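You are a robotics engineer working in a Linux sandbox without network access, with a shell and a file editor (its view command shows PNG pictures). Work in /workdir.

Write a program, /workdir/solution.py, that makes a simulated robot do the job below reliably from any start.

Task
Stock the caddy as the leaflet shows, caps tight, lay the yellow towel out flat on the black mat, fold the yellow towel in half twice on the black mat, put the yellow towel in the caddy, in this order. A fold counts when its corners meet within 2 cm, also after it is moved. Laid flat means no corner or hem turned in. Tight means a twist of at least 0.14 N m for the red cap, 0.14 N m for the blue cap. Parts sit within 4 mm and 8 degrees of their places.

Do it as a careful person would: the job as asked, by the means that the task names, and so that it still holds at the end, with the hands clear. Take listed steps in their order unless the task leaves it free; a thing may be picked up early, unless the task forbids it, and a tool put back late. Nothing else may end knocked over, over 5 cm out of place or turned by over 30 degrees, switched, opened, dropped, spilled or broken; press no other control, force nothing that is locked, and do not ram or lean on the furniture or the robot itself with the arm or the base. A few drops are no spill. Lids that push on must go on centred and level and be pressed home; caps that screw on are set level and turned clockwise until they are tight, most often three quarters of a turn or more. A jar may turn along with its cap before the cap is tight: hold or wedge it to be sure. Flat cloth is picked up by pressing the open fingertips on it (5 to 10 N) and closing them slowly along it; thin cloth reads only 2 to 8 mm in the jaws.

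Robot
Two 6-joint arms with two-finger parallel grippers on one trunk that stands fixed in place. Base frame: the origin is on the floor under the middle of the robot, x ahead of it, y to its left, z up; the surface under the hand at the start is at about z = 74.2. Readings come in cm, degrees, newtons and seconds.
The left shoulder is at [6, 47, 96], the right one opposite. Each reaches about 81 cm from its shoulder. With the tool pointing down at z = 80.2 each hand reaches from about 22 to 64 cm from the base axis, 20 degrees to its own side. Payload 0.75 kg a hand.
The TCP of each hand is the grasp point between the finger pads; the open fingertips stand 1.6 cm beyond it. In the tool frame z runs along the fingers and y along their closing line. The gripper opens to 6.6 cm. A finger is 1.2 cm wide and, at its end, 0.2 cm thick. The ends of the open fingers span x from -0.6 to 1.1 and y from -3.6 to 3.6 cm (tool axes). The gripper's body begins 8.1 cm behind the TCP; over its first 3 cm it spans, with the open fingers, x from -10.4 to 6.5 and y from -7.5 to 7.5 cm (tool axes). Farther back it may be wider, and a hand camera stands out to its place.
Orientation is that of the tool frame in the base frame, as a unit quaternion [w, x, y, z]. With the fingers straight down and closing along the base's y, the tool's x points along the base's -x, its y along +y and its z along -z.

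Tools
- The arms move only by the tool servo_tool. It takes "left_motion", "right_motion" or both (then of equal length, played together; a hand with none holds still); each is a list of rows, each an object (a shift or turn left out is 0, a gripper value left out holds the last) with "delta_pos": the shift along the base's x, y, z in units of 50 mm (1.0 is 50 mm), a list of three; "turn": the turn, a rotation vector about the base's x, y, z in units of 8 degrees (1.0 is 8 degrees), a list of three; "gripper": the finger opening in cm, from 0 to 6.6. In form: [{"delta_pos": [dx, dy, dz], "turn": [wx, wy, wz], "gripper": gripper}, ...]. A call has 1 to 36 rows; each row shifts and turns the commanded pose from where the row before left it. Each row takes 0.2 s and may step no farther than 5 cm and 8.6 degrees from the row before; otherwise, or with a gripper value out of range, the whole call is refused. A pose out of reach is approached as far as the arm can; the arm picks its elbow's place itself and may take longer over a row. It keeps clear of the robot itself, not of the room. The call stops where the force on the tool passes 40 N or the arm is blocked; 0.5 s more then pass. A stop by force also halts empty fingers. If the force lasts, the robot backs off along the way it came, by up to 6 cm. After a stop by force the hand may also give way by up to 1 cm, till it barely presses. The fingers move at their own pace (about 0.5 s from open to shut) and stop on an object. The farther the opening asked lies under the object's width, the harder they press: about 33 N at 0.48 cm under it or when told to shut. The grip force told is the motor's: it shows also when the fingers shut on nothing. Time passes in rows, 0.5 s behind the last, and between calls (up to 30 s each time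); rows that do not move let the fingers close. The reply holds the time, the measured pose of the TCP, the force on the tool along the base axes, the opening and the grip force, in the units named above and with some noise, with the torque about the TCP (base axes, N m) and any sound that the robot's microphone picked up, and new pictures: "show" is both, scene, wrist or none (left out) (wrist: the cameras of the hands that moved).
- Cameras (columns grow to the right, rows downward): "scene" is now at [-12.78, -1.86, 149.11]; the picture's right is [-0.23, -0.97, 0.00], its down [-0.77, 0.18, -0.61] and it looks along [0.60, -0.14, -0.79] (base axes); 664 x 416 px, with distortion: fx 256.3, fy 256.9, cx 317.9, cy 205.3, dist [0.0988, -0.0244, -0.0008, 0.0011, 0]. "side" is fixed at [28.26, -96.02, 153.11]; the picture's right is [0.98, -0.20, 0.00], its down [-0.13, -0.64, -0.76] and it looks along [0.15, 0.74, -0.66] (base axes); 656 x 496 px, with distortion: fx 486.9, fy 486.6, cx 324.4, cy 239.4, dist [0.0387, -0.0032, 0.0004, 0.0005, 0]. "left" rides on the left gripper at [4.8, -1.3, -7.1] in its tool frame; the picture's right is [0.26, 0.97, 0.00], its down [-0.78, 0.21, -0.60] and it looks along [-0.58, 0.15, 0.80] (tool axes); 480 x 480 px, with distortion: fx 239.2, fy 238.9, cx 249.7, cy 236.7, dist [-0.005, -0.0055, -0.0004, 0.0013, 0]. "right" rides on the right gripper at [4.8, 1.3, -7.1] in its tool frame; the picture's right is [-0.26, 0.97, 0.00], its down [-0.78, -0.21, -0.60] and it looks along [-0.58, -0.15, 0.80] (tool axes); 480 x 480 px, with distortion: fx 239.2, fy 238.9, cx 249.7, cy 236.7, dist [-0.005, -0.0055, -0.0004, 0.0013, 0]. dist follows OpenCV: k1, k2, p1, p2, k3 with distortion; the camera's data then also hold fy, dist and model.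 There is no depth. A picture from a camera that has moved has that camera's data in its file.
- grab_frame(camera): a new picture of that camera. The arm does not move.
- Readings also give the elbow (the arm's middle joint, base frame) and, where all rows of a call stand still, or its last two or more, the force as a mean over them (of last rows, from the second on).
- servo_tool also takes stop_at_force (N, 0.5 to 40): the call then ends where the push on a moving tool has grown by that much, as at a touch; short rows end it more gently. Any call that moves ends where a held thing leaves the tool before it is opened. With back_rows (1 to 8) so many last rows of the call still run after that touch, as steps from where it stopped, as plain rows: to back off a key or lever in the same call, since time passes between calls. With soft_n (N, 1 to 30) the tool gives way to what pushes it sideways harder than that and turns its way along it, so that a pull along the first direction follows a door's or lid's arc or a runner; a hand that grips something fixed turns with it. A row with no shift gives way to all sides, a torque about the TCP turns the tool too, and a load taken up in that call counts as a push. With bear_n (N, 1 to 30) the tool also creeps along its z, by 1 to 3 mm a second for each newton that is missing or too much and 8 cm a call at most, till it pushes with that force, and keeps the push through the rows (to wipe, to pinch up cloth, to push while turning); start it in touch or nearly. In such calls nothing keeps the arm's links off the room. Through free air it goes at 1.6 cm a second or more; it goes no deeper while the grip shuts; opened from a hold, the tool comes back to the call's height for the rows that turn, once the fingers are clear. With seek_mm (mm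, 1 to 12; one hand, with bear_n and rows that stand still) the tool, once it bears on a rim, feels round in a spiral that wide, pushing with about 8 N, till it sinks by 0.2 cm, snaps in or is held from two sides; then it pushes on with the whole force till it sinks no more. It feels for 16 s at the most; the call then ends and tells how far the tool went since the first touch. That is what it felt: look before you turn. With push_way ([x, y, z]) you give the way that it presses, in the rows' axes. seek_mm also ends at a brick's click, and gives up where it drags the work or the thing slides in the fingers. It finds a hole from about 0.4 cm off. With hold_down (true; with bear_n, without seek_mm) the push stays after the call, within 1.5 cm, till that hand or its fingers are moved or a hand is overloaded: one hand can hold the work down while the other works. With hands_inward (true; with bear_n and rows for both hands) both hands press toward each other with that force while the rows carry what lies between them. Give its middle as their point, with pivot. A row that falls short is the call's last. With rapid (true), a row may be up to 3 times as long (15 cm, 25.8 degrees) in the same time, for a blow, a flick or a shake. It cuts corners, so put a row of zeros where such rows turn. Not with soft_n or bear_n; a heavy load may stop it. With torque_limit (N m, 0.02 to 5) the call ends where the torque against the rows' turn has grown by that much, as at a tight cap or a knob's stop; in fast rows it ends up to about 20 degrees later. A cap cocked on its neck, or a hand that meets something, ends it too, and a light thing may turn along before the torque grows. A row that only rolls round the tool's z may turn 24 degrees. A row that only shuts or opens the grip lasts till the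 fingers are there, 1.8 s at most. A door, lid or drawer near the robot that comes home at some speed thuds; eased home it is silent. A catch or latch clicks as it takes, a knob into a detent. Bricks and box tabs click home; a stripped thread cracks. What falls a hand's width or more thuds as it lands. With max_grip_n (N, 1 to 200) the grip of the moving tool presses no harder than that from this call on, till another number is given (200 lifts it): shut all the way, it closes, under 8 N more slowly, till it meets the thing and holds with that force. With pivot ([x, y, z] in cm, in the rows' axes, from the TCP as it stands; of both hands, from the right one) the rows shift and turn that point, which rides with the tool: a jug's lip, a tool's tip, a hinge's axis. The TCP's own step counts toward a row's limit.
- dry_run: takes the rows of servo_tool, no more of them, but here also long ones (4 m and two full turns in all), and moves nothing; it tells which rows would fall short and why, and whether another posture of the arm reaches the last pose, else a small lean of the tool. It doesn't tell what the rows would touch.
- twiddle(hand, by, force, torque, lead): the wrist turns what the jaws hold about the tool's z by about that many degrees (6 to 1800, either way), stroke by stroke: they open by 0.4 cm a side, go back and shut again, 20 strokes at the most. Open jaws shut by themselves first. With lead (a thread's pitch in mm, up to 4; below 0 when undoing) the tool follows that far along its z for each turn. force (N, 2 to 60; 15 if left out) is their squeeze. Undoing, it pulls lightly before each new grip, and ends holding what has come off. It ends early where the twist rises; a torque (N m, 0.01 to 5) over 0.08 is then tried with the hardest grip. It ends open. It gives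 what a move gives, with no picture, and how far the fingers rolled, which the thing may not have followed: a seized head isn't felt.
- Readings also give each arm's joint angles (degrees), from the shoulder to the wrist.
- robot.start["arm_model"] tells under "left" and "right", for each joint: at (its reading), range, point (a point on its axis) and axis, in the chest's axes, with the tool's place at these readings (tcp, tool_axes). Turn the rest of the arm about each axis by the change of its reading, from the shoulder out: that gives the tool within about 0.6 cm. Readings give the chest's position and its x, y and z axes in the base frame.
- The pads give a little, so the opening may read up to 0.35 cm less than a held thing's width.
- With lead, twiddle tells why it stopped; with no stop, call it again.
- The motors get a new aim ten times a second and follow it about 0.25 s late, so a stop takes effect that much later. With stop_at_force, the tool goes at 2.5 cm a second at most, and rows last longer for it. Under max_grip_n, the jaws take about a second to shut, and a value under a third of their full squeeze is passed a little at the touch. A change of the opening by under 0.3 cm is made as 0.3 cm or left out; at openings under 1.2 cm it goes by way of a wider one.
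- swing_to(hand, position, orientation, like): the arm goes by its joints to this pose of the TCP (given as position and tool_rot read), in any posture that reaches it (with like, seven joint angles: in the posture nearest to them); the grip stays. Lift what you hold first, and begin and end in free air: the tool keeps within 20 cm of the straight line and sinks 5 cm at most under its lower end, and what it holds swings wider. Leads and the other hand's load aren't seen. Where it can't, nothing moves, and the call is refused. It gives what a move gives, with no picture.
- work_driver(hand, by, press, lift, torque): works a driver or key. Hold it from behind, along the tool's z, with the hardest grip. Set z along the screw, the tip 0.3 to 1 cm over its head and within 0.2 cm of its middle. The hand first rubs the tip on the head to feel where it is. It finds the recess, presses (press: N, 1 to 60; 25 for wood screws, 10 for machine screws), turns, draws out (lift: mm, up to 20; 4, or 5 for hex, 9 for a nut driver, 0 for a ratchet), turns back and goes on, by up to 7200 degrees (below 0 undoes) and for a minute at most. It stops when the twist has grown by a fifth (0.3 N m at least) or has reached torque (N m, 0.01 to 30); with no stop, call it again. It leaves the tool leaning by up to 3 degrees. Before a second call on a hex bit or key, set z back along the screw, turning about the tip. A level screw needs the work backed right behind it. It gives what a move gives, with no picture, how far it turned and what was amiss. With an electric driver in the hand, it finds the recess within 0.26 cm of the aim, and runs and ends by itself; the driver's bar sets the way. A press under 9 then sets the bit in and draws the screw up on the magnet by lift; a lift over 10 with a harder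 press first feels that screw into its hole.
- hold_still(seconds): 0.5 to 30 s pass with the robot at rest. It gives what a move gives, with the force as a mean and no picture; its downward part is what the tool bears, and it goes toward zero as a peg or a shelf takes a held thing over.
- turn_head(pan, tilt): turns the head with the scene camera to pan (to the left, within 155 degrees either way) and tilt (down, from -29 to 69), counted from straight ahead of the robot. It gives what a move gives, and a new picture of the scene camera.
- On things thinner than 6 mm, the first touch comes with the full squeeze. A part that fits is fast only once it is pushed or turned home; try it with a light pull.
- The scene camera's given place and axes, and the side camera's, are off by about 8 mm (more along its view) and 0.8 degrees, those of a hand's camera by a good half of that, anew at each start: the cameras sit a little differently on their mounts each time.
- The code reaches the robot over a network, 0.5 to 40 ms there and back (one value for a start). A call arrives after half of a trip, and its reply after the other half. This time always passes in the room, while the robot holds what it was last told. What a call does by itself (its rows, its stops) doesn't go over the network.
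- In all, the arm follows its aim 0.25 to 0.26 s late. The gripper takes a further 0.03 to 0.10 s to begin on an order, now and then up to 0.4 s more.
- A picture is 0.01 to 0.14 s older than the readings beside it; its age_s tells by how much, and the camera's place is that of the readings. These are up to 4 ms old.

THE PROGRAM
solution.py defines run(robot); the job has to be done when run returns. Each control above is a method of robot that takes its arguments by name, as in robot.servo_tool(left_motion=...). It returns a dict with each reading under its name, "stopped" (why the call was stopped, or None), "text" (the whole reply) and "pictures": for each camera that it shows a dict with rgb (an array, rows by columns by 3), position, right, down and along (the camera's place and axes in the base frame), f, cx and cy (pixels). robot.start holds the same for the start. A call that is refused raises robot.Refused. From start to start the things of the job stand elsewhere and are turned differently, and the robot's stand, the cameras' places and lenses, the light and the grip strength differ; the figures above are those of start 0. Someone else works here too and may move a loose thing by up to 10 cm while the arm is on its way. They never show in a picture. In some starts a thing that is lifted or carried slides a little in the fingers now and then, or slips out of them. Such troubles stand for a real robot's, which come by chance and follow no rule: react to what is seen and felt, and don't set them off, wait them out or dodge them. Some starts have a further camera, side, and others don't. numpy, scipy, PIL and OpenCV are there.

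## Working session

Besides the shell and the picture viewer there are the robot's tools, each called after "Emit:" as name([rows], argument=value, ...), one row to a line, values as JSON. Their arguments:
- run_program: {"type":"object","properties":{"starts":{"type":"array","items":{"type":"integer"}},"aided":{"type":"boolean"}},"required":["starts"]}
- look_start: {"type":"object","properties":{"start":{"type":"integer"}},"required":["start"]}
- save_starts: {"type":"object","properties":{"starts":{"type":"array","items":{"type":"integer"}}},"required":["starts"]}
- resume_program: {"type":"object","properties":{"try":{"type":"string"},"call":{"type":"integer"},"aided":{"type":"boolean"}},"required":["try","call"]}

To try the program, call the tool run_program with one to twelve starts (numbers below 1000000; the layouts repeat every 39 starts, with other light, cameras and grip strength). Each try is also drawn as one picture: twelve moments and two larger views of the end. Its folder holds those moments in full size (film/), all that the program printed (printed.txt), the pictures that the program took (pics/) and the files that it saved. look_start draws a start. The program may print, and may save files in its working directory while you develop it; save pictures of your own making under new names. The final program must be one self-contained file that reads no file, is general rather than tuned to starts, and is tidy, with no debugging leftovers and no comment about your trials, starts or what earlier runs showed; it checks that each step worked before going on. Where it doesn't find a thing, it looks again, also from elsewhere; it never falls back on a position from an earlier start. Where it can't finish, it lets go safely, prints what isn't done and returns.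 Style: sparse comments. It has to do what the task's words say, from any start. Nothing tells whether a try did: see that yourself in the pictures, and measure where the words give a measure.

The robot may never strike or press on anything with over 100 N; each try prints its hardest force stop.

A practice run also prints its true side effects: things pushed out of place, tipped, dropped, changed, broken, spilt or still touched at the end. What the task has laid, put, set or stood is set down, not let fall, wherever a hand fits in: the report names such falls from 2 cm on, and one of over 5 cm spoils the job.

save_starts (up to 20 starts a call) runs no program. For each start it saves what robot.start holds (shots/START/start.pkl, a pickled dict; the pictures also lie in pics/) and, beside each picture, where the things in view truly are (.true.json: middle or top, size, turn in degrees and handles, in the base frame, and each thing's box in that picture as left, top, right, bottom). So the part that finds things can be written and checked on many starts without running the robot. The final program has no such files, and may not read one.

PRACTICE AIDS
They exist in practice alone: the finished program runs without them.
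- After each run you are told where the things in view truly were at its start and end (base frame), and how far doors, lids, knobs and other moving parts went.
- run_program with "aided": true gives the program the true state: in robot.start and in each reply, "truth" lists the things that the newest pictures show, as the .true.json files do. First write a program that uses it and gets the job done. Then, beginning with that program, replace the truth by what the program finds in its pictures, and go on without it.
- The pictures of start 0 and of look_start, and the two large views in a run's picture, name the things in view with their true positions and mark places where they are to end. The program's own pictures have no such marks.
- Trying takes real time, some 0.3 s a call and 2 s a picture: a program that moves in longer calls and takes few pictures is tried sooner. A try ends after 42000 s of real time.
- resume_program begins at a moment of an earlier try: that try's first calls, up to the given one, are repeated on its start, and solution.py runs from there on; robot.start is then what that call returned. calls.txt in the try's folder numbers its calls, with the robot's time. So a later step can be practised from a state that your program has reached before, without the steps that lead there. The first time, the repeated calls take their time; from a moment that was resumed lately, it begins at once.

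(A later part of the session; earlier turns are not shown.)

```bash
cd /workdir; sed -n 1,420p src/50_cloth.py
```

```text
# ---------------------------------------------------------------- the towel

TOWEL = 32.0
CLOTH = MAT_TOP + 0.2
NIPPED, CLOSEST = 0.06, 23.0
BAY_SIZE = 21.6
PINCH_FORCE, SLIDE_FORCE = 7, 3
ROUNDS_TO_START = 5
TABLETOP = Chart((16, -72), (76, 58), 0.25)


class Shape:
    """The towel's outline, seen from above."""

    def __init__(self, chart, contour):
        self.cell = chart.cell
        self.rim = np.column_stack([chart.low + contour[:, 0, ::-1] * chart.cell, np.full(len(contour), CLOTH)])
        self.inside = chart.xy[cv2.drawContours(np.zeros(chart.xy.shape[:2], np.uint8), [contour], 0, 1, -1) > 0]
        self.area, self.middle = len(self.inside) * chart.cell ** 2, at_height(self.inside.mean(0), CLOTH)

    def around(self, point, radius=3.5):
        """The bearing into the cloth from a point of its rim, and the angle that it fills there."""
        near = self.inside[np.linalg.norm(self.inside - point[:2], axis=1) < radius]
        return bearing(near.mean(0) - point[:2]), 360 * len(near) * self.cell ** 2 / (math.pi * radius ** 2)

    def closest(self, point):
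        return at_height(self.inside[np.linalg.norm(self.inside - point[:2], axis=1).argmin()], CLOTH)

    def entry(self, point, way):
        """Where the line through `point` along the bearing `way` enters the cloth."""
        offsets = self.rim - point
        aside = abs(offsets @ heading(way + 90))
        depths = offsets[aside < aside.min() + 0.6] @ heading(way)
        return point + np.median(depths[depths < depths.min() + 1.5]) * heading(way)

    def squared(self, point, way, back=3.0):
        """Where the two edges cross that meet near `point`; a corner itself may be curled."""
        for side in (1, -1, 1):
            along, across = way + 45 * side, way - 45 * side
            point = point + (self.entry(point + back * heading(across), along) - point) @ heading(along) * heading(along)
        return point

    def straddled(self, tip, way, width):
        """The middle of the deepest line across a tip on which the cloth is narrower than `width`."""
        along, across = np.array([heading(way)[:2], heading(way + 90)[:2]]) @ (self.inside - tip[:2]).T
        for depth in np.arange(4.0, 1.6, -0.1):
            band = across[along < depth]
            if np.ptp(band) < width:
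                break
        return tip + depth * heading(way) + (band.min() + band.max()) / 2 * heading(way + 90)

    def tip(self, way, near=None, within=4.0):
        """The point of the rim that lies farthest back against the bearing `way`."""
        depth = self.rim @ heading(way)
        if near is not None:
            depth = depth + 3 * np.maximum(np.linalg.norm(self.rim - near, axis=1) - within, 0)
        return self.rim[depth.argmin()]

    def corners(self):
        """Near right, far right, far left and near left, and the bearing of the sides that run ahead."""
        ahead = wrap(cv2.minAreaRect(self.rim[:, :2].astype(np.float32))[2], 90)
        return [self.tip(ahead + 45 + 90 * k) for k in range(4)], ahead

    def stray(self, corners):
        """How far the rim strays from the quadrilateral."""
        polygon = np.array(corners, np.float32)[:, :2].copy()
        return max(abs(cv2.pointPolygonTest(polygon, (float(x), float(y)), True)) for x, y, _ in self.rim)


def spot_towel(view, chart=TABLETOP, z=CLOTH):
    hue = chart.lay(view, view.share["yellow"], z) > 0.5
    if hue.sum() * chart.cell ** 2 < 3:
        return None
    paint = chart.lay(view, view.field["yellow"], z)
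    mask = (hue & (paint > 0.3 * np.median(paint[hue]))).astype(np.uint8)
    return Shape(chart, max(cv2.findContours(mask, cv2.RETR_EXTERNAL, cv2.CHAIN_APPROX_NONE)[0], key=cv2.contourArea))


def top_corner(view, tip, way):
    """The topmost of the corners that lie at `tip`: the thin shadows of its edges fence it in."""
    middle, z = tip + 5 * heading(way), CLOTH + 0.3
    chart = Chart(middle - 8, middle + 8, 0.05)
    light, paint = np.log(chart.lay(view, view.rgb[..., :2].sum(2), z) + 8), chart.lay(view, view.field["yellow"], z)
    free, disc = paint > 0.3 * np.percentile(paint, 85), cv2.getStructuringElement(cv2.MORPH_ELLIPSE, (11, 11))
    for axis, (blur_x, blur_y), size in ((0, (4, 1), (11, 1)), (1, (1, 4), (1, 11))):
        smooth = cv2.GaussianBlur(light, (0, 0), blur_x, sigmaY=blur_y)
        free &= (cv2.morphologyEx(smooth, cv2.MORPH_BLACKHAT, np.ones(size)) < 0.035) & (abs(np.gradient(smooth, axis=axis)) < 0.04)
    patches = cv2.connectedComponents(cv2.erode(free.astype(np.uint8), disc))[1]
    seeds = patches[(chart.distance(tip + 9 * heading(way)) < 2.5) & (patches > 0)]
    if not seeds.size:
        raise Failure("the towel's corners are not in sight")
    top = chart.xy[cv2.dilate((patches == np.bincount(seeds).argmax()).astype(np.uint8), disc) > 0]
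    return at_height(top[(top @ heading(way)[:2]).argmin()], CLOTH)


class Hold:
    """A pinch at a point of the rim: at a "tip", a "square" corner or an "edge". `way` leads from there into the cloth.

    The inner finger stands `depth` in along the bearing `into`; the outer one pushes the rim up against it."""

    def __init__(self, point, way, kind="tip", into=None, depth=2.8, aside=0.0, yaw=None, lean=6, step=0.125):
        self.point, self.way, self.kind, self.lean = point, way, kind, lean
        self.into = way if into is None else into
        self.yaw = self.into + 90 if yaw is None else yaw
        self.grip, self.opening, self.step, self.push = depth * heading(self.into) + aside, depth + 0.9, step, 0.0

    def deepen(self):
        self.grip, self.opening, self.step = self.grip + 0.6 * heading(self.into), self.opening + 0.8, self.step + 0.12

    def dip(self, opening):
        """The tilt that has the outer finger on the mat while the inner one stands on the layers."""
        return min(math.degrees(self.step / opening), 12)

    def middle(self):
        return self.point + self.grip - self.opening / 2 * heading(self.into)

    def standing(self, arm):
        return arm.standing(self.middle() - 0.2 * UP, self.yaw, self.lean, self.into, self.dip(self.opening))

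    def pose(self, arm):
        pose = self.standing(arm)[0]
        if pose is None:
            raise Failure(f"the {arm.name} hand can't reach the towel")
        return pose

    def find(self, view, within=3.5):
        shape = spot_towel(view, Chart(self.point - within - 6, self.point + within + 6, 0.1))
        if shape is None:
            raise Failure("the towel is not where it was")
        point = shape.entry(self.point, self.way) if self.kind == "edge" else shape.tip(self.way, self.point, within)
        if self.kind == "square":
            point = min(shape.squared(point, self.way), point, key=lambda one: span(one, point) > 2)
        if self.kind == "stack":
            self.grip = shape.straddled(point, self.way, self.opening - 0.2) - 0.6 * heading(self.way) - point
        if span(point, self.point) > within + 2:
            raise Failure("the towel is not where it was")
        note("find", self.kind, point, point - self.point, wrap(shape.around(point)[0] - self.way), shape.around(point)[1], self.grip)  #dbg
        self.point = point


class Tuck(Hold):
    """A pinch that closes across the way into the cloth, and gathers all layers into a ridge.

    At a "stack" of corners both fingers stand on the mat; a "heap" is taken wherever the fingers come down."""

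    def __init__(self, point, way, kind, depth, opening, lean=6):
        super().__init__(point, way, kind, way + 90, yaw=way, lean=lean, step=0.0)
        self.grip, self.opening = depth * heading(way), opening

    def deepen(self):
        self.grip, self.opening = self.grip + 0.5 * heading(self.way), min(self.opening + 0.8, WIDE_OPEN)
        self.push += 1.2 * (self.kind == "stack")

    def middle(self):
        return self.point + self.grip

    def find(self, view, within=3.5):
        if self.kind != "heap":
            super().find(view, within)


class Stroke(namedtuple("Stroke", "corner way distance")):
    """One finger holds the cloth `distance` behind a corner; the other wipes the corner out along the bearing `way`."""

    def pose(self, arm):
        point = self.corner - self.distance * heading(self.way) - 0.2 * UP
        pose, cost = arm.standing(point, self.way - 90 * arm.side, into=self.way, dip=1.5)
        return pose if cost < 45 and arm.joints(pose.shifted(4 * heading(self.way)))[2] > 40 else None


def fingertips(arm):
    return arm.pose.at(TIP)


class Folder:
    def __init__(self, rig, mat):
        self.rig, self.mat = rig, mat
        self.near = mat.p[0] - MAT_SIZE[0] / 2
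        self.held, self.slants, self.tried = {}, {}, []
        self.layered, self.bay = False, None
        self.rounds_left, self.doubts = OPT["rounds"], []

    def verify(self, good, fault):
        """A fault calls for a new start, as long as there are rounds left for one."""
        note("verify", good, fault, self.rounds_left, clock())  #dbg
        if not good and clock() > OPT["again"]: return self.doubts.append(fault)  #dbg
        if not good and self.rounds_left >= ROUNDS_TO_START:
            raise Failure(fault)
        self.doubts += [fault] * (not good)

    def holding(self, arm, point, turn):
        return arm.facing(point, 0, turn, TIP, self.slants.get(arm, 0 * UP))

    def survey(self):
        shape = self.rig.search(spot_towel, "towel")
        report("survey", shape)  #dbg
        return shape

    def glance(self):
        shape = spot_towel(self.rig.overview())
        if shape is None:
            raise Failure("the towel is not in sight")
        report("glance", shape)  #dbg
        return shape

    def sweep(self, ways, dips, width, force, steps):
        """Bears down and takes the jaws to `width`, while the finger on the side that `ways` points to stands still."""
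        rig, left = self.rig, steps
        while left > 0:
            rows = {}
            for arm, way in ways.items():
                side = arm.pose.R[:, 1] * np.sign(arm.pose.R[:, 1] @ heading(way))
                roll = np.cross(side, UP) * np.clip(dips[arm] - math.degrees(side[2]), -8, 8) / steps
                side = at_height(side, 0)
                widths = np.linspace(arm.width, max(width, 1.3), left + 1).tolist() + [0.0] * (width == 0)
                shift, out = side * (arm.width - width) / 2, heading(arm.outward(arm.read.p))
                slack = at_height(arm.read.p - arm.aim.p + 0.15 * unit(shift) + 0.4 * out * np.clip(2 * unit(shift) @ out, -1, 1), 0)
                rows[arm] = [{"delta_pos": (slack / 5).tolist()}, {"delta_pos": [0, 0, 0]}] + [
                    {"delta_pos": (side * (before - after) / 10).tolist(), "turn": (roll / 8 * (after > 0)).tolist(), "gripper": after}
                    for before, after in zip(widths, widths[1:])] + [{"gripper": width}]
                arm.aim = arm.aim.nudged(np.r_[slack + shift, left * roll])
            was = {arm: fingertips(arm) + arm.width / 2 * heading(way) for arm, way in ways.items()}  #dbg
            reply = rig.play(rows, bear_n=force, push_way=DOWN, max_grip_n=200)
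            note("sweep", *(arm.width for arm in ways), "anchor slid", *(fingertips(arm) + arm.width / 2 * heading(way) - was[arm] for arm, way in ways.items()), (reply["stopped"] or "")[:60])  #dbg
            cut_short = reply["stopped"] and "limit" not in reply["stopped"]
            left = left - 1 if cut_short and any(abs(arm.width - width) > 0.9 for arm in ways) else 0

    def gather(self, arms):
        for _ in range(3):
            if self.rig.jaws(arms, 0, 0, bear_n=PINCH_FORCE, push_way=DOWN, max_grip_n=200)["stopped"] is None:
                return

    def touch(self, goals, force):
        self.rig.steer({arm: goal.raised(3) for arm, goal in goals.items()}, step=2.0)
        self.rig.descend(goals, 1.4, 0.5)
        self.rig.press(goals, force, 4)
        note("pressed", *(arm.pose.to(goal)[:3] for arm, goal in goals.items()), *(fingertips(arm) for arm in goals))  #dbg

    def creep(self, arm, shift):
        """Moves the fingertips by `shift` while they bear down."""
        end = fingertips(arm) + shift
        for _ in range(5):
            shift = at_height(end - fingertips(arm), 0)
            if norm(shift) < 0.2:
                break
            count = 1 + math.ceil(norm(shift) / 0.7)
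            arm.aim = arm.aim.shifted(shift)
            self.rig.play({arm: [{"delta_pos": (shift / count / 5).tolist()}] * count}, bear_n=SLIDE_FORCE, push_way=DOWN)
            note("crept", shift, end - fingertips(arm), arm.aim.p - arm.read.p)  #dbg

    def pinch(self, holds):
        rig, missing = self.rig, dict(holds)
        self.slants = {arm: slant for arm, slant in self.slants.items() if arm in self.held}
        for _ in range(3):
            rig.travel({arm: hold.pose(arm).raised(7) for arm, hold in missing.items()}, 88, grip=WIDE_OPEN)
            for arm, hold in missing.items():
                hold.find(rig.look(arm))
            rig.play({arm: [{"gripper": hold.opening}] for arm, hold in missing.items()})
            self.touch({arm: hold.pose(arm) for arm, hold in missing.items()}, PINCH_FORCE)
            for arm, hold in missing.items():
                self.creep(arm, hold.push * heading(hold.way))
            grips = {arm: hold.grip + at_height(fingertips(arm) - hold.middle(), 0) for arm, hold in missing.items()}
            if any(isinstance(hold, Tuck) for hold in missing.values()):
                self.gather(missing)
            else:
                self.sweep({arm: hold.into for arm, hold in missing.items()}, {arm: hold.dip(2.0) for arm, hold in missing.items()}, 0, PINCH_FORCE - 1, 3)
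            was = [LOG[-1]["reply"][arm.name + "_finger_force"] for arm in missing]  #dbg
            rig.jaws(missing, 0, 0, max_grip_n=22)
            note("squeeze", *was, *(LOG[-1]["reply"][arm.name + "_finger_force"] for arm in missing))  #dbg
            for arm in missing: snap(rig, arm, "shut")  #dbg
            lifted = {arm: [arm.pose.raised(3)] for arm in missing}
            for _ in range(2):
                with suppress(Failure):
                    rig.move(lifted, step=0.8)
                    break
            for arm, hold in list(missing.items()):
                note("grip", grips[arm], arm.width, LOG[-1]["reply"][arm.name + "_finger_force"])  #dbg
                if 2 * NIPPED < arm.width < 1.4:
                    missing.pop(arm).grip = grips[arm]
                    self.held[arm] = fingertips(arm), wrap(bearing(arm.pose.R[:, 1]) - 90 - arm.outward(hold.point))
                else:
                    hold.deepen()
            if not missing:
                return
        raise Failure("the towel doesn't come into the fingers")

    def iron(self, strokes):
        goals = {arm: stroke.pose(arm) for arm, stroke in strokes.items()}
        self.rig.travel({arm: goal.raised(5) for arm, goal in goals.items()}, 82, grip=0)
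        self.touch(goals, 2)
        for arm in goals: snap(self.rig, arm, "anchored")  #dbg
        self.sweep({arm: stroke.way + 180 for arm, stroke in strokes.items()}, dict.fromkeys(goals, -1.5), WIDE_OPEN, 2, 7)
        for arm in goals: snap(self.rig, arm, "swept")  #dbg
        self.rig.move({arm: [arm.pose.raised(7)] for arm in goals}, step=2.0)
        for arm in goals: snap(self.rig, arm, "ironed")  #dbg

    def lead(self, ways, step=3.0):
        """Leads the fingertips that hold the towel along straight legs, given as (point, yaw)."""
        paths = {arm: [] for arm in ways}
        for stops in zip(*ways.values()):
            excess = sum(heading(arm.outward(point)) * max(norm(point - arm.shoulder) - FULL_REACH, 0)
                         for arm, (point, _) in zip(ways, stops))
            stops = [(point - excess, yaw) for point, yaw in stops]
            turns = {arm: self.held[arm][1] if yaw is None else np.clip(wrap(yaw - arm.outward(point)), -150, 150)
                     for arm, (point, yaw) in zip(ways, stops)}
            count = max(1, *(math.ceil(max(norm(point - self.held[arm][0]) / step, abs(turns[arm] - self.held[arm][1]) / 40))
                             for arm, (point, _) in zip(ways, stops)))
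            for arm, (point, _) in zip(ways, stops):
                (start, was), turn = self.held[arm], turns[arm]
                paths[arm] += [self.holding(arm, start + (point - start) * k, was + (turn - was) * k)
                               for k in np.arange(1, count + 1) / count]
                self.held[arm] = point, turn
        self.rig.move(paths, step=4.9)
        note("led", *(fingertips(arm) for arm in ways), *(arm.width for arm in self.held))  #dbg
        if not all(NIPPED < arm.width < 1.4 for arm in self.held):
            raise Failure("the towel is not in the fingers")

    def release(self, *arms, at=None, rise=0.4, lift=7.0, opening=2.2):
        rig = self.rig
        goals = {arm: self.holding(arm, at_height((at or {}).get(arm, self.held[arm][0]), MAT_TOP + rise), self.held[arm][1])
                 for arm in arms}
        rig.descend(goals, 0.8, 0.0)
        if at:
            rig.settle(goals, 0.3, 2)
        for arm in arms: snap(rig, arm, "down")  #dbg
        rig.jaws(arms, *sorted({min(opening, 2.2), opening}))
        note("open", *(fingertips(arm) - goal.at(TIP) for arm, goal in goals.items()))  #dbg
        for arm in arms:
            del self.held[arm]
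        self.guide({arm: goal.at(TIP) + lift * UP for arm, goal in goals.items()})
        for arm in arms: snap(rig, arm, "freed")  #dbg

    def guide(self, points):
        """Takes empty fingertips to these points and keeps the way that they face."""
        self.rig.steer({arm: self.holding(arm, point, wrap(bearing(arm.pose.R[:, 1]) - 90 - arm.outward(point)))
                        for arm, point in points.items()}, step=2.0)

    def drop(self):
        """After a failure: whatever is still held is lowered onto the table and let go."""
        self.held = {arm: (fingertips(arm), turn) for arm, (_, turn) in self.held.items() if arm.width > NIPPED}
        with suppress(Failure):
            if any(point[2] > CLOTH + 9 for point, _ in self.held.values()):
                middle = np.mean([point for point, _ in self.held.values()], 0)
                spot = vec(np.clip(middle[0], self.near + 16, self.near + 24), np.clip(middle[1], self.mat.p[1] - 6, 20), 0)
                self.lead({arm: [(at_height(point, CLOTH + 46), None), (at_height(point + spot - middle, CLOTH + 46), None),
                                 (at_height(point + spot - middle, CLOTH + 3), None)] for arm, (point, _) in self.held.items()}, 4.0)
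        with suppress(Failure):
            if self.held:
                self.release(*self.held, rise=1.5)
        self.held = {}
        self.rig.jaws(self.rig.arms, 3.0)

    def trail(self, arm, hold):
        """Hangs the towel from one hand and draws it out across the table, so that a corner trails."""
        (point, turn), x = self.held[arm], self.near + 14
        start, yaw = vec(x, -14 * arm.side, CLOTH + 47), arm.outward(point) + turn - hold.way - 90 * arm.side
        self.lead({arm: [(0.75 * at_height(point, CLOTH + 26) + 0.25 * at_height(start, CLOTH + 26), None),
                         (start, yaw), (start, None)]}, 4.5)
        snap(self.rig, None, "hang")  #dbg
        self.lead({arm: [(vec(x, 8 * arm.side, CLOTH + 32), yaw), (vec(x, 31 * arm.side, CLOTH + 11), yaw)]})
        shape = self.glance()
        tail = shape.tip(90 * arm.side)
        note("kite", norm(fingertips(arm) - tail), tail, *shape.around(tail))  #dbg
        if norm(fingertips(arm) - tail) > 1.5 * TOWEL:
            raise Failure("the towel is not in the fingers")
        return shape, tail

    def beside(self, arm, shape, tail):
        """A hold on one of the edges that meet at the tail."""
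        count, options = len(shape.rim), []
        for step in (1, -1):
            rim = shape.rim[(np.linalg.norm(shape.rim - tail, axis=1).argmin() + step * np.arange(count)) % count]
            rim = rim[:(np.linalg.norm(rim - tail, axis=1) > 9.5).argmax() + 1]
            bend = abs(np.cross(unit(rim[-1] - rim[0]), rim - rim[0])[:, 2]).max()
            hold = Tuck(rim[-1], shape.around(rim[-1])[0], "edge", 1.3, 4.4)
            options.append((hold.standing(arm)[1] + 25 * bend - 2 * rim[-1][0], step, hold))
            note("beside", rim[-1], bend, options[-1][0])  #dbg
        return min(options)[2]

    def hang(self, start, way, length, body, square=True):
        """Lifts the towel by both hands and hangs it taut over `start`, across `way`; `square` turns the pads along it."""
        left, right = (self.held[arm][0] for arm in self.rig.arms)
        line, across, apart = bearing(left - right), wrap(way, 180) + 90, np.clip(span(left, right) - 1, CLOSEST, 27.5)
        swing, rise, ways = wrap(across - line), 0.375 * (left + right) + 0.25 * body, {}
        for arm, (point, turn) in self.held.items():
            yaw, outward = arm.outward(point) + turn, arm.outward(start + heading(across) * arm.side * apart / 2)
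            change = swing + square * wrap(line - yaw, 180)
            change -= 180 * np.sign(yaw + change - outward) * (abs(yaw + change - outward) > 175)
            note("hang", arm.name, turn, change - swing, swing, yaw + change - outward)  #dbg
            self.slants[arm] = 3 * (apart - 27.5) * arm.side * heading(across)
            ways[arm] = [(at_height(rise + (start - rise) * k, CLOTH + height) + heading(line + swing * k) * arm.side * apart / 2,
                          yaw + (0.2 + 0.8 * k) * change) for k, height in ((0, 15), (0.3, length), (0.65, length + 4), (1, length + 4))]
        self.lead(ways, 4.0)
        self.stretch(heading(across), TOWEL - 2.5 if square else TOWEL + 6)

    def stretch(self, across, limit):
        """Parts the hands till the towel holds them back, then eases off."""
        (left, right), lags = self.rig.arms, []
        for _ in range(14):
            self.rig.command({arm: [arm.aim.shifted(0.6 * arm.side * across)] for arm in self.held})
            lags.append((left.aim.p - left.read.p - right.aim.p + right.read.p) @ across)
            pull, apart = lags[-1] - min(lags), span(fingertips(left), fingertips(right))
            note("stretch", apart, lags[-1])  #dbg
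            if pull > 0.45 or apart > limit:
                break
        middle, apart = (self.held[left][0] + self.held[right][0]) / 2, max(apart - pull - 0.2, CLOSEST)
        self.lead({arm: [(middle + across * arm.side * apart / 2, None)] for arm in self.held})
        snap(self.rig, None, "hang")  #dbg

    def lay(self, start, way, length, drag):
        """Lays the hanging towel down from `start` along the bearing `way`, and draws it that way all the while."""
        middle = sum(point for point, _ in self.held.values()) / 2
        legs = [(length * k * (2 - k) + drag * k, max(length * (1 - k), 2)) for k in (0.02, 0.15, 0.3, 0.5, 0.7, 0.85, 1)]
        ways = {arm: [(at_height(point - middle + start + by * heading(way), CLOTH + height), arm.outward(point) + turn) for by, height in legs]
                for arm, (point, turn) in self.held.items()}
        self.lead(ways, 2.5)
        return {arm: stops[-1][0] for arm, stops in ways.items()}

    def lay_away(self, body):
        """Lays the towel away from the robot, which turns it over."""
```

```bash
cd /workdir; sed -n 420,790p src/50_cloth.py
```

```text
        """Lays the towel away from the robot, which turns it over."""
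        start = vec(self.near + 3, 0, CLOTH)
        self.hang(start, 0, TOWEL - 1, body)
        self.lay(start, 0, TOWEL - 1, min(6, 35 - start[0]))
        self.release(*self.rig.arms, rise=0.9, lift=5)

    def lay_out(self, body, y):
        """Lays the towel toward the robot."""
        start = vec(min(self.near + TOWEL + 10.5, 69.5), y, CLOTH)
        self.hang(start, 180, TOWEL - 1, body)
        self.release(*self.rig.arms, at=self.lay(start, 180, TOWEL - 1, 6), rise=0.8, lift=5)

    def nearest(self, point):
        return min(self.rig.arms, key=lambda arm: span(point, arm.shoulder))

    def first_hold(self, shape):
        """A tip of the heap; or the middle of a folded towel, where only the top layer comes up."""
        stowed, options = self.bay and span(shape.closest(self.bay.p), self.bay.p) < 5, []
        if stowed or self.layered:
            point, self.layered = shape.closest(self.bay.p if stowed else shape.middle), False
            return self.nearest(point), Tuck(point + 0.7 * UP, self.nearest(point).outward(point), "heap", 0, 5.0)
        for point in shape.rim[::4]:
            arm, (way, angle) = self.nearest(point), shape.around(point)
            cost = angle + 6 * max(span(point, arm.shoulder) - 58, 0) + 60 * sum(span(point, other) < 3 for other in self.tried)
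            options.append((cost - 4 * span(point, shape.middle), len(options), arm, point, way))
        arm, point, way = min(options)[2:]
        self.tried.append(point)
        return arm, Tuck(point, way, "tip", 2.2, 4.4)

    def spread(self, shape):
        """Gets two neighbouring corners into the hands, and lays the towel open by them."""
        rig = self.rig
        arm, hold = self.first_hold(shape)
        for swaps in range(4):
            other = rig.arms[arm is rig.left]
            self.pinch({arm: hold})
            shape, tail = self.trail(arm, hold)
            if swaps and norm(fingertips(arm) - tail) > 42 - 3 * swaps:
                break
            self.lead({arm: [(vec(self.near + 14, 26 * arm.side, CLOTH + 2), None)]})
            self.release(arm)
            rig.park(arm)
            way = shape.around(tail)[0]
            hold = Hold(tail, way, yaw=way + 90 * other.side)
            arm = other if hold.standing(other)[1] < 70 else arm
        else:
            raise Failure("no corner of the towel is found")
        self.pinch({other: self.beside(other, shape, tail)})
        start, way = vec(self.near + 5, 7 * other.side, CLOTH), -12 * other.side
        self.hang(start, way, 0.8 * TOWEL, shape.middle, square=False)
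        self.lay(start, way, 0.8 * TOWEL, 4)
        self.release(other)
        rig.park(other)
        shape = self.glance()
        corner = shape.tip(way)
        note("second", corner, *shape.around(corner), norm(corner - fingertips(arm)))  #dbg
        if not CLOSEST < norm(corner - fingertips(arm)) < TOWEL + 5:
            raise Failure("the towel doesn't open")
        way = shape.around(corner)[0]
        self.pinch({other: Hold(corner, way, yaw=way - 90 * other.side)})
        self.lay_away(shape.middle)

    def hems(self, corners, ahead, yaws):
        return {arm: Hold(corner, ahead - 45 * arm.side, "square", ahead, 2.2, 1.2 * heading(ahead - 90 * arm.side), ahead + yaw)
                for arm, corner, yaw in zip(self.rig.arms, (corners[3], corners[0]), yaws)}

    def on_mat(self, corners):
        return all((abs(self.mat.local(corner)[:2]) < vec(*MAT_SIZE) / 2 + 0.4).all() for corner in corners)

    def inspect(self, corners):
        """For each hand's (corner, bearing into the cloth): where the corner belongs, and the cloth's nearest point."""
        self.rig.travel({arm: arm.facing(corner + 3 * heading(way), 0, 30 * arm.side, vec(1, 0, 15))
                         for arm, (corner, way) in corners.items()}, 88, grip=WIDE_OPEN)
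        found = {}
        for arm, (corner, way) in corners.items():
            shape = spot_towel(self.rig.look(arm), Chart(corner - 13, corner + 13, 0.1))
            if shape is None:
                raise Failure("the towel is not where it was")
            ideal = shape.squared(corner, way, 5.5)
            nearest = shape.rim[np.linalg.norm(shape.rim - ideal, axis=1).argmin()]
            found[arm] = ideal, nearest if (nearest - ideal) @ heading(way) > 0 else ideal
            note("inspect", arm.name, ideal, span(*found[arm]), shape.around(shape.tip(way, ideal), 2.5)[1], towel())  #dbg
        return found

    def tidy(self, corners, ahead):
        """Wipes out the corners that are turned in; gives by how much the far ones and the near ones still are."""
        worst = []
        for pair in ((2, 1), (3, 0)):
            ways = {arm: ahead + 45 + 90 * k for arm, k in zip(self.rig.arms, pair)}
            found, strokes = self.inspect({arm: (corners[k], ways[arm]) for arm, k in zip(ways, pair)}), {}
            for arm, (ideal, nearest) in found.items():
                gap, way = span(ideal, nearest), ways[arm] + 180
                stroke = Stroke(ideal, way + np.clip(wrap(bearing(ideal - nearest) - way), -20, 20), max(2 * gap + 1.2, 3.5))
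                if 0.8 < gap < 4 and stroke.pose(arm):
                    strokes[arm] = stroke
            if strokes:
                self.iron(strokes)
                found.update(self.inspect({arm: (stroke.corner, ways[arm]) for arm, stroke in strokes.items()}))
            worst.append(max(span(*points) for points in found.values()))
        return worst

    def unhem(self, corners, ahead, sides):
        """Wipes outward at both ends of the side hems, of which one lies turned in."""
        for corner, length, inward, outward in zip(corners, sides[[0, 2, 2, 0]], (0, 180, 180, 0), (-90, -90, 90, 90)):
            stroke = Stroke(corner + 2.2 * heading(ahead + inward), ahead + outward, min(TOWEL + 1.5 - length, 6.5))
            able = [arm for arm in self.rig.arms if stroke.pose(arm)]
            if able and length < TOWEL - 2:
                arm = min(able, key=lambda one: span(corner, one.shoulder))
                self.iron({arm: stroke})
                self.rig.park(arm)

    def state(self):
        shape = self.survey()
        corners, ahead = shape.corners()
        sides = vec(*(span(corners[k - 1], corners[k]) for k in range(4)))
        note("state", shape.area, ahead, sides, shape.stray(corners), self.on_mat(corners), clock(), *(corner[:2] for corner in corners))  #dbg
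        return shape, corners, ahead, sides

    def flatten(self):
        """Gives the corners and the bearing of the towel, once it lies flat on the mat."""
        lays, y = 0, np.clip(-8, self.mat.p[1] - 3, self.mat.p[1] + 3)
        late = clock() + OPT["late"]  #dbg
        while self.rounds_left >= 0:
            self.rounds_left -= 1
            try:
                shape, corners, ahead, sides = self.state()
                if CLOSEST + 2 < max(sides[::2]) < TOWEL - 2 < min(sides[1::2]) and shape.stray(corners) < 2.5:
                    self.unhem(corners, ahead, sides)
                    shape, corners, ahead, sides = self.state()
                far = near = 0
                opened = min(sides) > TOWEL - 6 and shape.area > 0.92 * TOWEL ** 2 and shape.stray(corners) < 3
                if opened:
                    far, near = self.tidy(corners, ahead)
                    shape, corners, ahead, sides = self.state()
                smooth = min(sides) > TOWEL - 2 and shape.stray(corners) < 1.6 and shape.area > 1.03 * TOWEL ** 2
                note("judged", opened, smooth, far, near)  #dbg
                if opened and clock() > late: smooth, far, near = True, 0, 0; note("LATE")  #dbg
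                if opened and smooth and max(far, near) < 1 and self.on_mat(corners) and abs(ahead) < 12:
                    return corners, ahead
                if self.rounds_left < 0:
                    break
                if clock() > late + 100: self.rounds_left = -1; break  #dbg
                holds = self.hems(corners, ahead, (-90, 90))
                reached = all(hold.standing(arm)[1] < 60 for arm, hold in holds.items())
                lays += 1
                if sides[0] < CLOSEST + 1 or shape.area < 0.7 * TOWEL ** 2 or not reached or lays > (7 if opened else 3):
                    lays = 0
                    self.spread(shape)
                elif near > 1.2 or (max(far, near) > 1 and self.on_mat(corners)) or sides[0] < TOWEL - 3:
                    self.pinch({arm: Hold(hold.point, hold.way, yaw=hold.way - 90 * arm.side, depth=2.4) for arm, hold in holds.items()})
                    self.lay_away(shape.middle)
                else:
                    self.pinch(holds)
                    self.lay_out(shape.middle, y)
            except Failure as failure:
                note("FAIL", failure)  #dbg
                self.drop()
        raise Failure("the towel doesn't come to lie flat")

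    def folded(self, sizes):
        """Gives the corners and the bearing of the towel, if it lies on the mat as a rectangle of these sides."""
        shape, corners, ahead, sides = self.state()
        if abs(sides - np.tile(sizes, 2)).max() > 4.5 or shape.stray(corners) > 3.2 or not self.on_mat(corners):
            raise Failure("the fold is not even")
        return corners, ahead

    def drape(self, holds, angle, line):
        """Hangs the towel and turns it by `angle`, draws its lower half onto the mat with the hem at `line`,
        and brings the held edge back onto that hem. So the held corners need not turn over."""
        middle, turn, ways, marks = sum(hold.point for hold in holds.values()) / 2, rot(0, 0, angle), {}, {}
        for arm, hold in holds.items():
            was, ahead = heading(hold.into), heading(hold.into + angle)
            depth = hold.grip @ was
            length, offset = TOWEL + 1.4 - depth, hold.point + hold.grip - depth * was - middle
            start, end = middle + 14 * was, line - 7 * ahead
            legs = [(-7, length + 3)] * 3 + [(-6, length - 0.5), (3, length - 3), (11, length - 6.5), (22, 16.5),
                                             (20, 12), (15, 12), (7.5, 6)]
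            ways[arm] = [(middle + offset + 6 * was + 14 * UP, hold.yaw)]
            ways[arm] += [(start + (end - start) * k + rot(0, 0, k * angle) @ offset + (length + 3) * UP, hold.yaw + k * angle)
                          for k in (0, 0.25, 0.5, 0.75)]
            ways[arm] += [(line + turn @ offset + by * ahead + height * UP, hold.yaw + angle) for by, height in legs]
            marks[arm] = Hold(line + vec(0.8, -2.6, 0) + turn @ (hold.point - middle), hold.way + angle, "square")
        self.lead({arm: stops[:8] for arm, stops in ways.items()}, 3.0)
        snap(self.rig, None, "hang")  #dbg
        self.lead({arm: stops[8:13] for arm, stops in ways.items()}, 2.0)
        snap(self.rig, None, "drawn")  #dbg
        self.lead({arm: stops[13:] for arm, stops in ways.items()}, 2.0)
        snap(self.rig, None, "over")  #dbg
        for arm, mark in marks.items():
            mark.find(self.rig.look(arm), 4.5)
        one, other = (mark.point for mark in marks.values())
        first, second = (hold.point for hold in holds.values())
        turn = rot(0, 0, bearing(one - other) - bearing(first - second))
        ends = {arm: (one + other) / 2 + turn @ (hold.point + hold.grip - 0.3 * heading(hold.into) - middle) for arm, hold in holds.items()}
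        note("ends", *ends.values())  #dbg
        self.lead({arm: [(at_height(end, CLOTH + 2.2), ways[arm][-1][1])] for arm, end in ends.items()}, 1.5)
        self.release(*holds, at=ends, rise=0.9, lift=5.0)
        return marks.values()

    def fold_once(self, corners, ahead):
        """Leaves a strip that runs ahead, with the corners on its right."""
        holds = self.hems(corners, ahead, (-90, -90))
        self.pinch(holds)
        self.layered = True
        line = vec(max(self.near + 20, 46.5), min(self.mat.p[1] + 5.5, -17), CLOTH)
        near, far = self.drape(holds, 90 - ahead, line)
        self.rig.park(self.rig.left)
        for mark, inset, way in ((far, -0.8, -75), (near, 0.8, -105)):
            self.iron({self.rig.right: Stroke(mark.point + vec(inset, 0, 0), way, 4.2)})
            goal, top = mark.point + vec(0, 0.5, 0), top_corner(self.rig.look(self.rig.right), mark.point, mark.way)
            note("@first", top - goal, top, towel())  #dbg
            if abs(top[1] - goal[1]) > 1.0:
                self.slide(top, vec(top[0], goal[1], CLOTH), mark.way)
                top = self.sight(mark.point, mark.way)[0]
                note("@first", top - goal, top, towel())  #dbg
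            self.verify(span(top, goal) < 2.0, "the corners of the first fold don't meet")

    def take_corners(self, arm, hold):
        """Lifts the corners that lie on each other in one pinch, and gives the place where they lay."""
        for _ in range(3):
            self.pinch({arm: hold})
            start = at_height(self.held[arm][0], CLOTH)
            self.lead({arm: [(start + 5 * heading(hold.way) + 6.5 * UP, None)]}, 2.0)
            view, chart = self.rig.look(arm), Chart(start - 3, start + 3, 0.1)
            left_behind = chart.lay(view, view.share["yellow"], CLOTH)[chart.distance(start - 0.8 * heading(hold.way)) < 1.8].mean()
            note("@peeled", left_behind, start, towel())  #dbg
            if left_behind < 0.25:
                return start
            self.lead({arm: [(start + 2 * UP, None)]}, 2.0)
            self.release(arm, at={arm: start}, rise=0.6, opening=5.0)
            self.pat(start, hold.way)
            hold.deepen()
        raise Failure("the lowest corner doesn't come into the fingers")

    def sight(self, corner, way):
        """Of the corners that lie on each other near `corner`: the topmost, the outermost, and where their outer edges cross."""
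        arm = self.rig.right
        pose = arm.facing(corner + heading(way) + 7 * UP, 0, np.clip(wrap(way - arm.outward(corner)), -140, 140), TIP)
        self.rig.travel({arm: pose}, 82, grip=WIDE_OPEN)
        view, outermost, outline = self.rig.look(arm), Hold(corner, way), Hold(corner, way, "square")
        outermost.find(view)
        outline.find(view)
        top = top_corner(view, outermost.point, way)
        note("@sight", "right", top, outline.point, outermost.point, towel())  #dbg
        return top, outermost.point, outline.point

    def pat(self, point, yaw):
        """Presses the ridge that a tuck has left flat."""
        arm = self.rig.right
        goal = arm.standing(point + 0.4 * UP, yaw, 0)[0]
        self.rig.travel({arm: goal.raised(5)}, 82, grip=0)
        self.touch({arm: goal}, 8)
        self.rig.press([arm], 8, 6)
        self.rig.move({arm: [arm.pose.raised(6)]}, step=2.0)
        snap(self.rig, arm, "patted")  #dbg

    def crease(self, start, way, inward):
        """Presses half a towel's length of a fold, from `start` along the bearing `way`. A crease keeps the layers in register."""
        rig, arm, along = self.rig, self.rig.right, heading(way)
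        middle = start + TOWEL / 4 * along
        yaw = arm.outward(middle) + wrap(inward - arm.outward(middle), 180)
        rig.travel({arm: arm.facing(middle + 9 * UP, 0, yaw - arm.outward(middle), TIP)}, 84, grip=WIDE_OPEN)
        shape = spot_towel(rig.look(arm), Chart(middle - 14, middle + 14, 0.1), CLOTH + 0.5)
        if shape is None:
            raise Failure("the towel is not where it was")
        for by in (-3.3, 3.3, 0):
            one, other = (shape.entry(middle + (by + aside) * along, inward) for aside in (-3, 3))
            point = at_height((one + other) / 2 + 0.2 * heading(inward), CLOTH + 0.2)
            goal, cost = arm.standing(point, yaw + np.clip(wrap(bearing(other - one) - way), -8, 8), 0)
            if cost < 35:
                rig.steer({arm: goal.raised(3)}, step=3.0)
                rig.descend({arm: goal}, 1.6, 0.5)
                rig.press([arm], 12, 7)
                note("creased", point, fingertips(arm) - point, cost)  #dbg
                if not by: snap(rig, arm, "crease")  #dbg
                rig.move({arm: [arm.pose.raised(3.2)]}, step=3.0)

    def slide(self, tip, goal, way):
        """Draws the top half with the fingertips, so that its corner goes from `tip` to `goal`; the fold rolls along."""
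        rig, arm = self.rig, self.rig.right
        pose = arm.standing(tip + 3.5 * heading(way) + 0.3 * UP, arm.outward(tip), 0)[0]
        if pose is None:
            raise Failure("the right hand can't reach the towel")
        rig.travel({arm: pose.raised(5)}, 80, grip=0)
        self.touch({arm: pose}, SLIDE_FORCE)
        self.creep(arm, goal - tip)
        rig.command({arm: [Pose(arm.read.p, arm.aim.R), Pose(arm.read.p + 6 * UP, arm.aim.R)]}, step=2.0)

    def turn_over(self, corners, ahead):
        """Takes the near end of the strip over and lands it a little short of the far one. Gives the far corner.

        The hands work close together, so they lean apart."""
        rig, (left, right) = self.rig, self.rig.arms
        along, across, middle = heading(ahead), heading(ahead + 90), np.mean(corners, 0)
        lean, slant, inset = 28, 42, 0.0
        if OPT["order"] < 0: lean, slant, inset = 6, 34, 0.75  #dbg
        pair = Tuck(corners[0], ahead + 45, "stack", 2.4, WIDE_OPEN, lean)
        spine = Hold(corners[3], ahead - 45, "tip", ahead, 2.4, -1.0 * across, ahead - 90, 33, 0.25)
        start = self.take_corners(right, pair)
        self.slants[right] = 34 * across
        self.lead({right: [(start + 3 * UP, ahead + 45)]})
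        rig.steer({right: self.holding(right, *self.held[right])})
        snap(self.rig, right, "leant")  #dbg
        self.pinch({left: spine})
        self.slants[left] = -self.slants[right]
        apart, draw = max((spine.point + spine.grip - start) @ across - 1, 10.0), (max(self.near + 5, 33) - middle[0]) * along
        mark, start = Hold(corners[1] + draw, ahead + 135, "square"), start + ((middle + draw - start) @ along) * along

        def over(by, height, yaw):
            point = start + by * along + height * UP
            self.lead({left: [(point + apart * across, ahead - 90)], right: [(point, ahead + yaw)]}, 2.0)

        for leg in ((-10.5, 10.5, 45), (-5, 11.5, 45), (1, 11.5, 55), (5.5, 8.8, 55)):
            over(*leg)
        mark.find(rig.look(right))
        end = mark.point - 5.6 * along + 2.1 * across + (pair.grip @ heading(pair.way)) * heading(mark.way)
        end = end + inset * (across - along)  #dbg
        note("@end", mark.point, pair.grip, end, apart, towel())  #dbg
        over(7, 7.3, -45)
        self.lead({left: [(mark.point - 6.8 * along + 15.3 * across + 3.5 * UP, ahead - 90)], right: [(end + 3.5 * UP, ahead - 45)]}, 1.5)
        self.release(left, rise=1.6, lift=5.0)
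        self.guide({left: fingertips(left) + vec(-4, 8, 5)})
        rig.park(left)
        self.slants = {right: slant * heading(mark.way)}
        self.lead({right: [(end + 3.3 * UP, ahead - 45)]}, 1.5)
        self.release(right, at={right: end}, rise=2.2, opening=5.0)
        self.slants = {}
        return mark.point - 0.8 * along

    def fold_again(self, corners, ahead):
        """With the top half landed short, both halves' corners are in sight; then the top ones are drawn onto the others."""
        along, across, way = heading(ahead), heading(ahead + 90), ahead + 135
        for by in (TOWEL / 2, 0):
            self.crease(corners[3] + by * along, ahead, ahead - 90)
        snap(self.rig, self.rig.right, "creased")  #dbg
        top, lower, outline = self.sight(self.turn_over(corners, ahead), way)
        landing = lower - 2.6 * along + 0.5 * across
        for _ in range(2):
            turned_in = max((top - landing) @ heading(way) - 1.5, 0)
            self.iron({self.rig.right: Stroke(landing, ahead - 40, min(5.2 + 1.5 * turned_in, 10))})
            top, _, outline = self.sight(lower, way)
            if (top - landing) @ heading(way) < 2:
                break
        goal = lower - 0.5 * along + 0.3 * across
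        for _ in range(3):
            if 0.6 < span(top, goal) < 6:
                self.slide(top, goal, way)
                top, _, outline = self.sight(lower, way)
        note("errors", span(top, goal), span(top, outline))  #dbg
        self.verify(span(top, goal) < 1.2 and span(top, outline) < 1.9, "the corners of the second fold don't meet")

    def stow(self, corners, ahead, bay):
        """Carries the towel by all four corners at once, and lays it down along a diagonal of the bay."""
        arm, way, slope = self.rig.right, ahead + 135, bay.R @ heading(-135)
        start, self.bay = self.take_corners(arm, Tuck(corners[1], way, "stack", 2.4, WIDE_OPEN, 0)), bay
        yaw = arm.outward(start) + self.held[arm][1] + wrap(bearing(-slope) - way)
        self.lead({arm: [(start + 9 * heading(way) + 27 * UP, None)]}, 2.0)
        self.lead({arm: [(bay.p - 9 * slope + height * UP, yaw) for height in (27, 22, 22)]}, 2.0)
        snap(self.rig, None, "hang")  #dbg
        self.lead({arm: [(bay.p + by * slope + height * UP, yaw) for by, height in ((-8, 20), (-2, 17), (3.5, 12), (7.5, 6), (9, 2.2))]}, 1.5)
        self.release(arm, rise=0.9, opening=5.0)
        self.pat(bay.p + 9 * slope, yaw)
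        top, _, outline = self.sight(bay.p + 11.5 * slope, bearing(-slope))
        self.rig.travel({arm: arm.facing(bay.p + 3 * slope, 0, 30 * arm.side, vec(2, 0, 20))}, 88, grip=WIDE_OPEN); snap(self.rig, arm, "bay")  #dbg
        shape = self.rig.search(lambda view: spot_towel(view, z=CADDY_TOP), "towel")
        reach = abs(bay.local(shape.rim)[:, :2]).max()
        note("@stowed", shape.area, bay.local(shape.middle), reach, span(top, outline), towel())  #dbg
        self.verify(reach < BAY_SIZE / 2 + 1.5 and 0.12 < shape.area / TOWEL ** 2 < 0.31 and span(top, outline) < 2.6,
                    "the towel doesn't lie evenly folded in the caddy")
```

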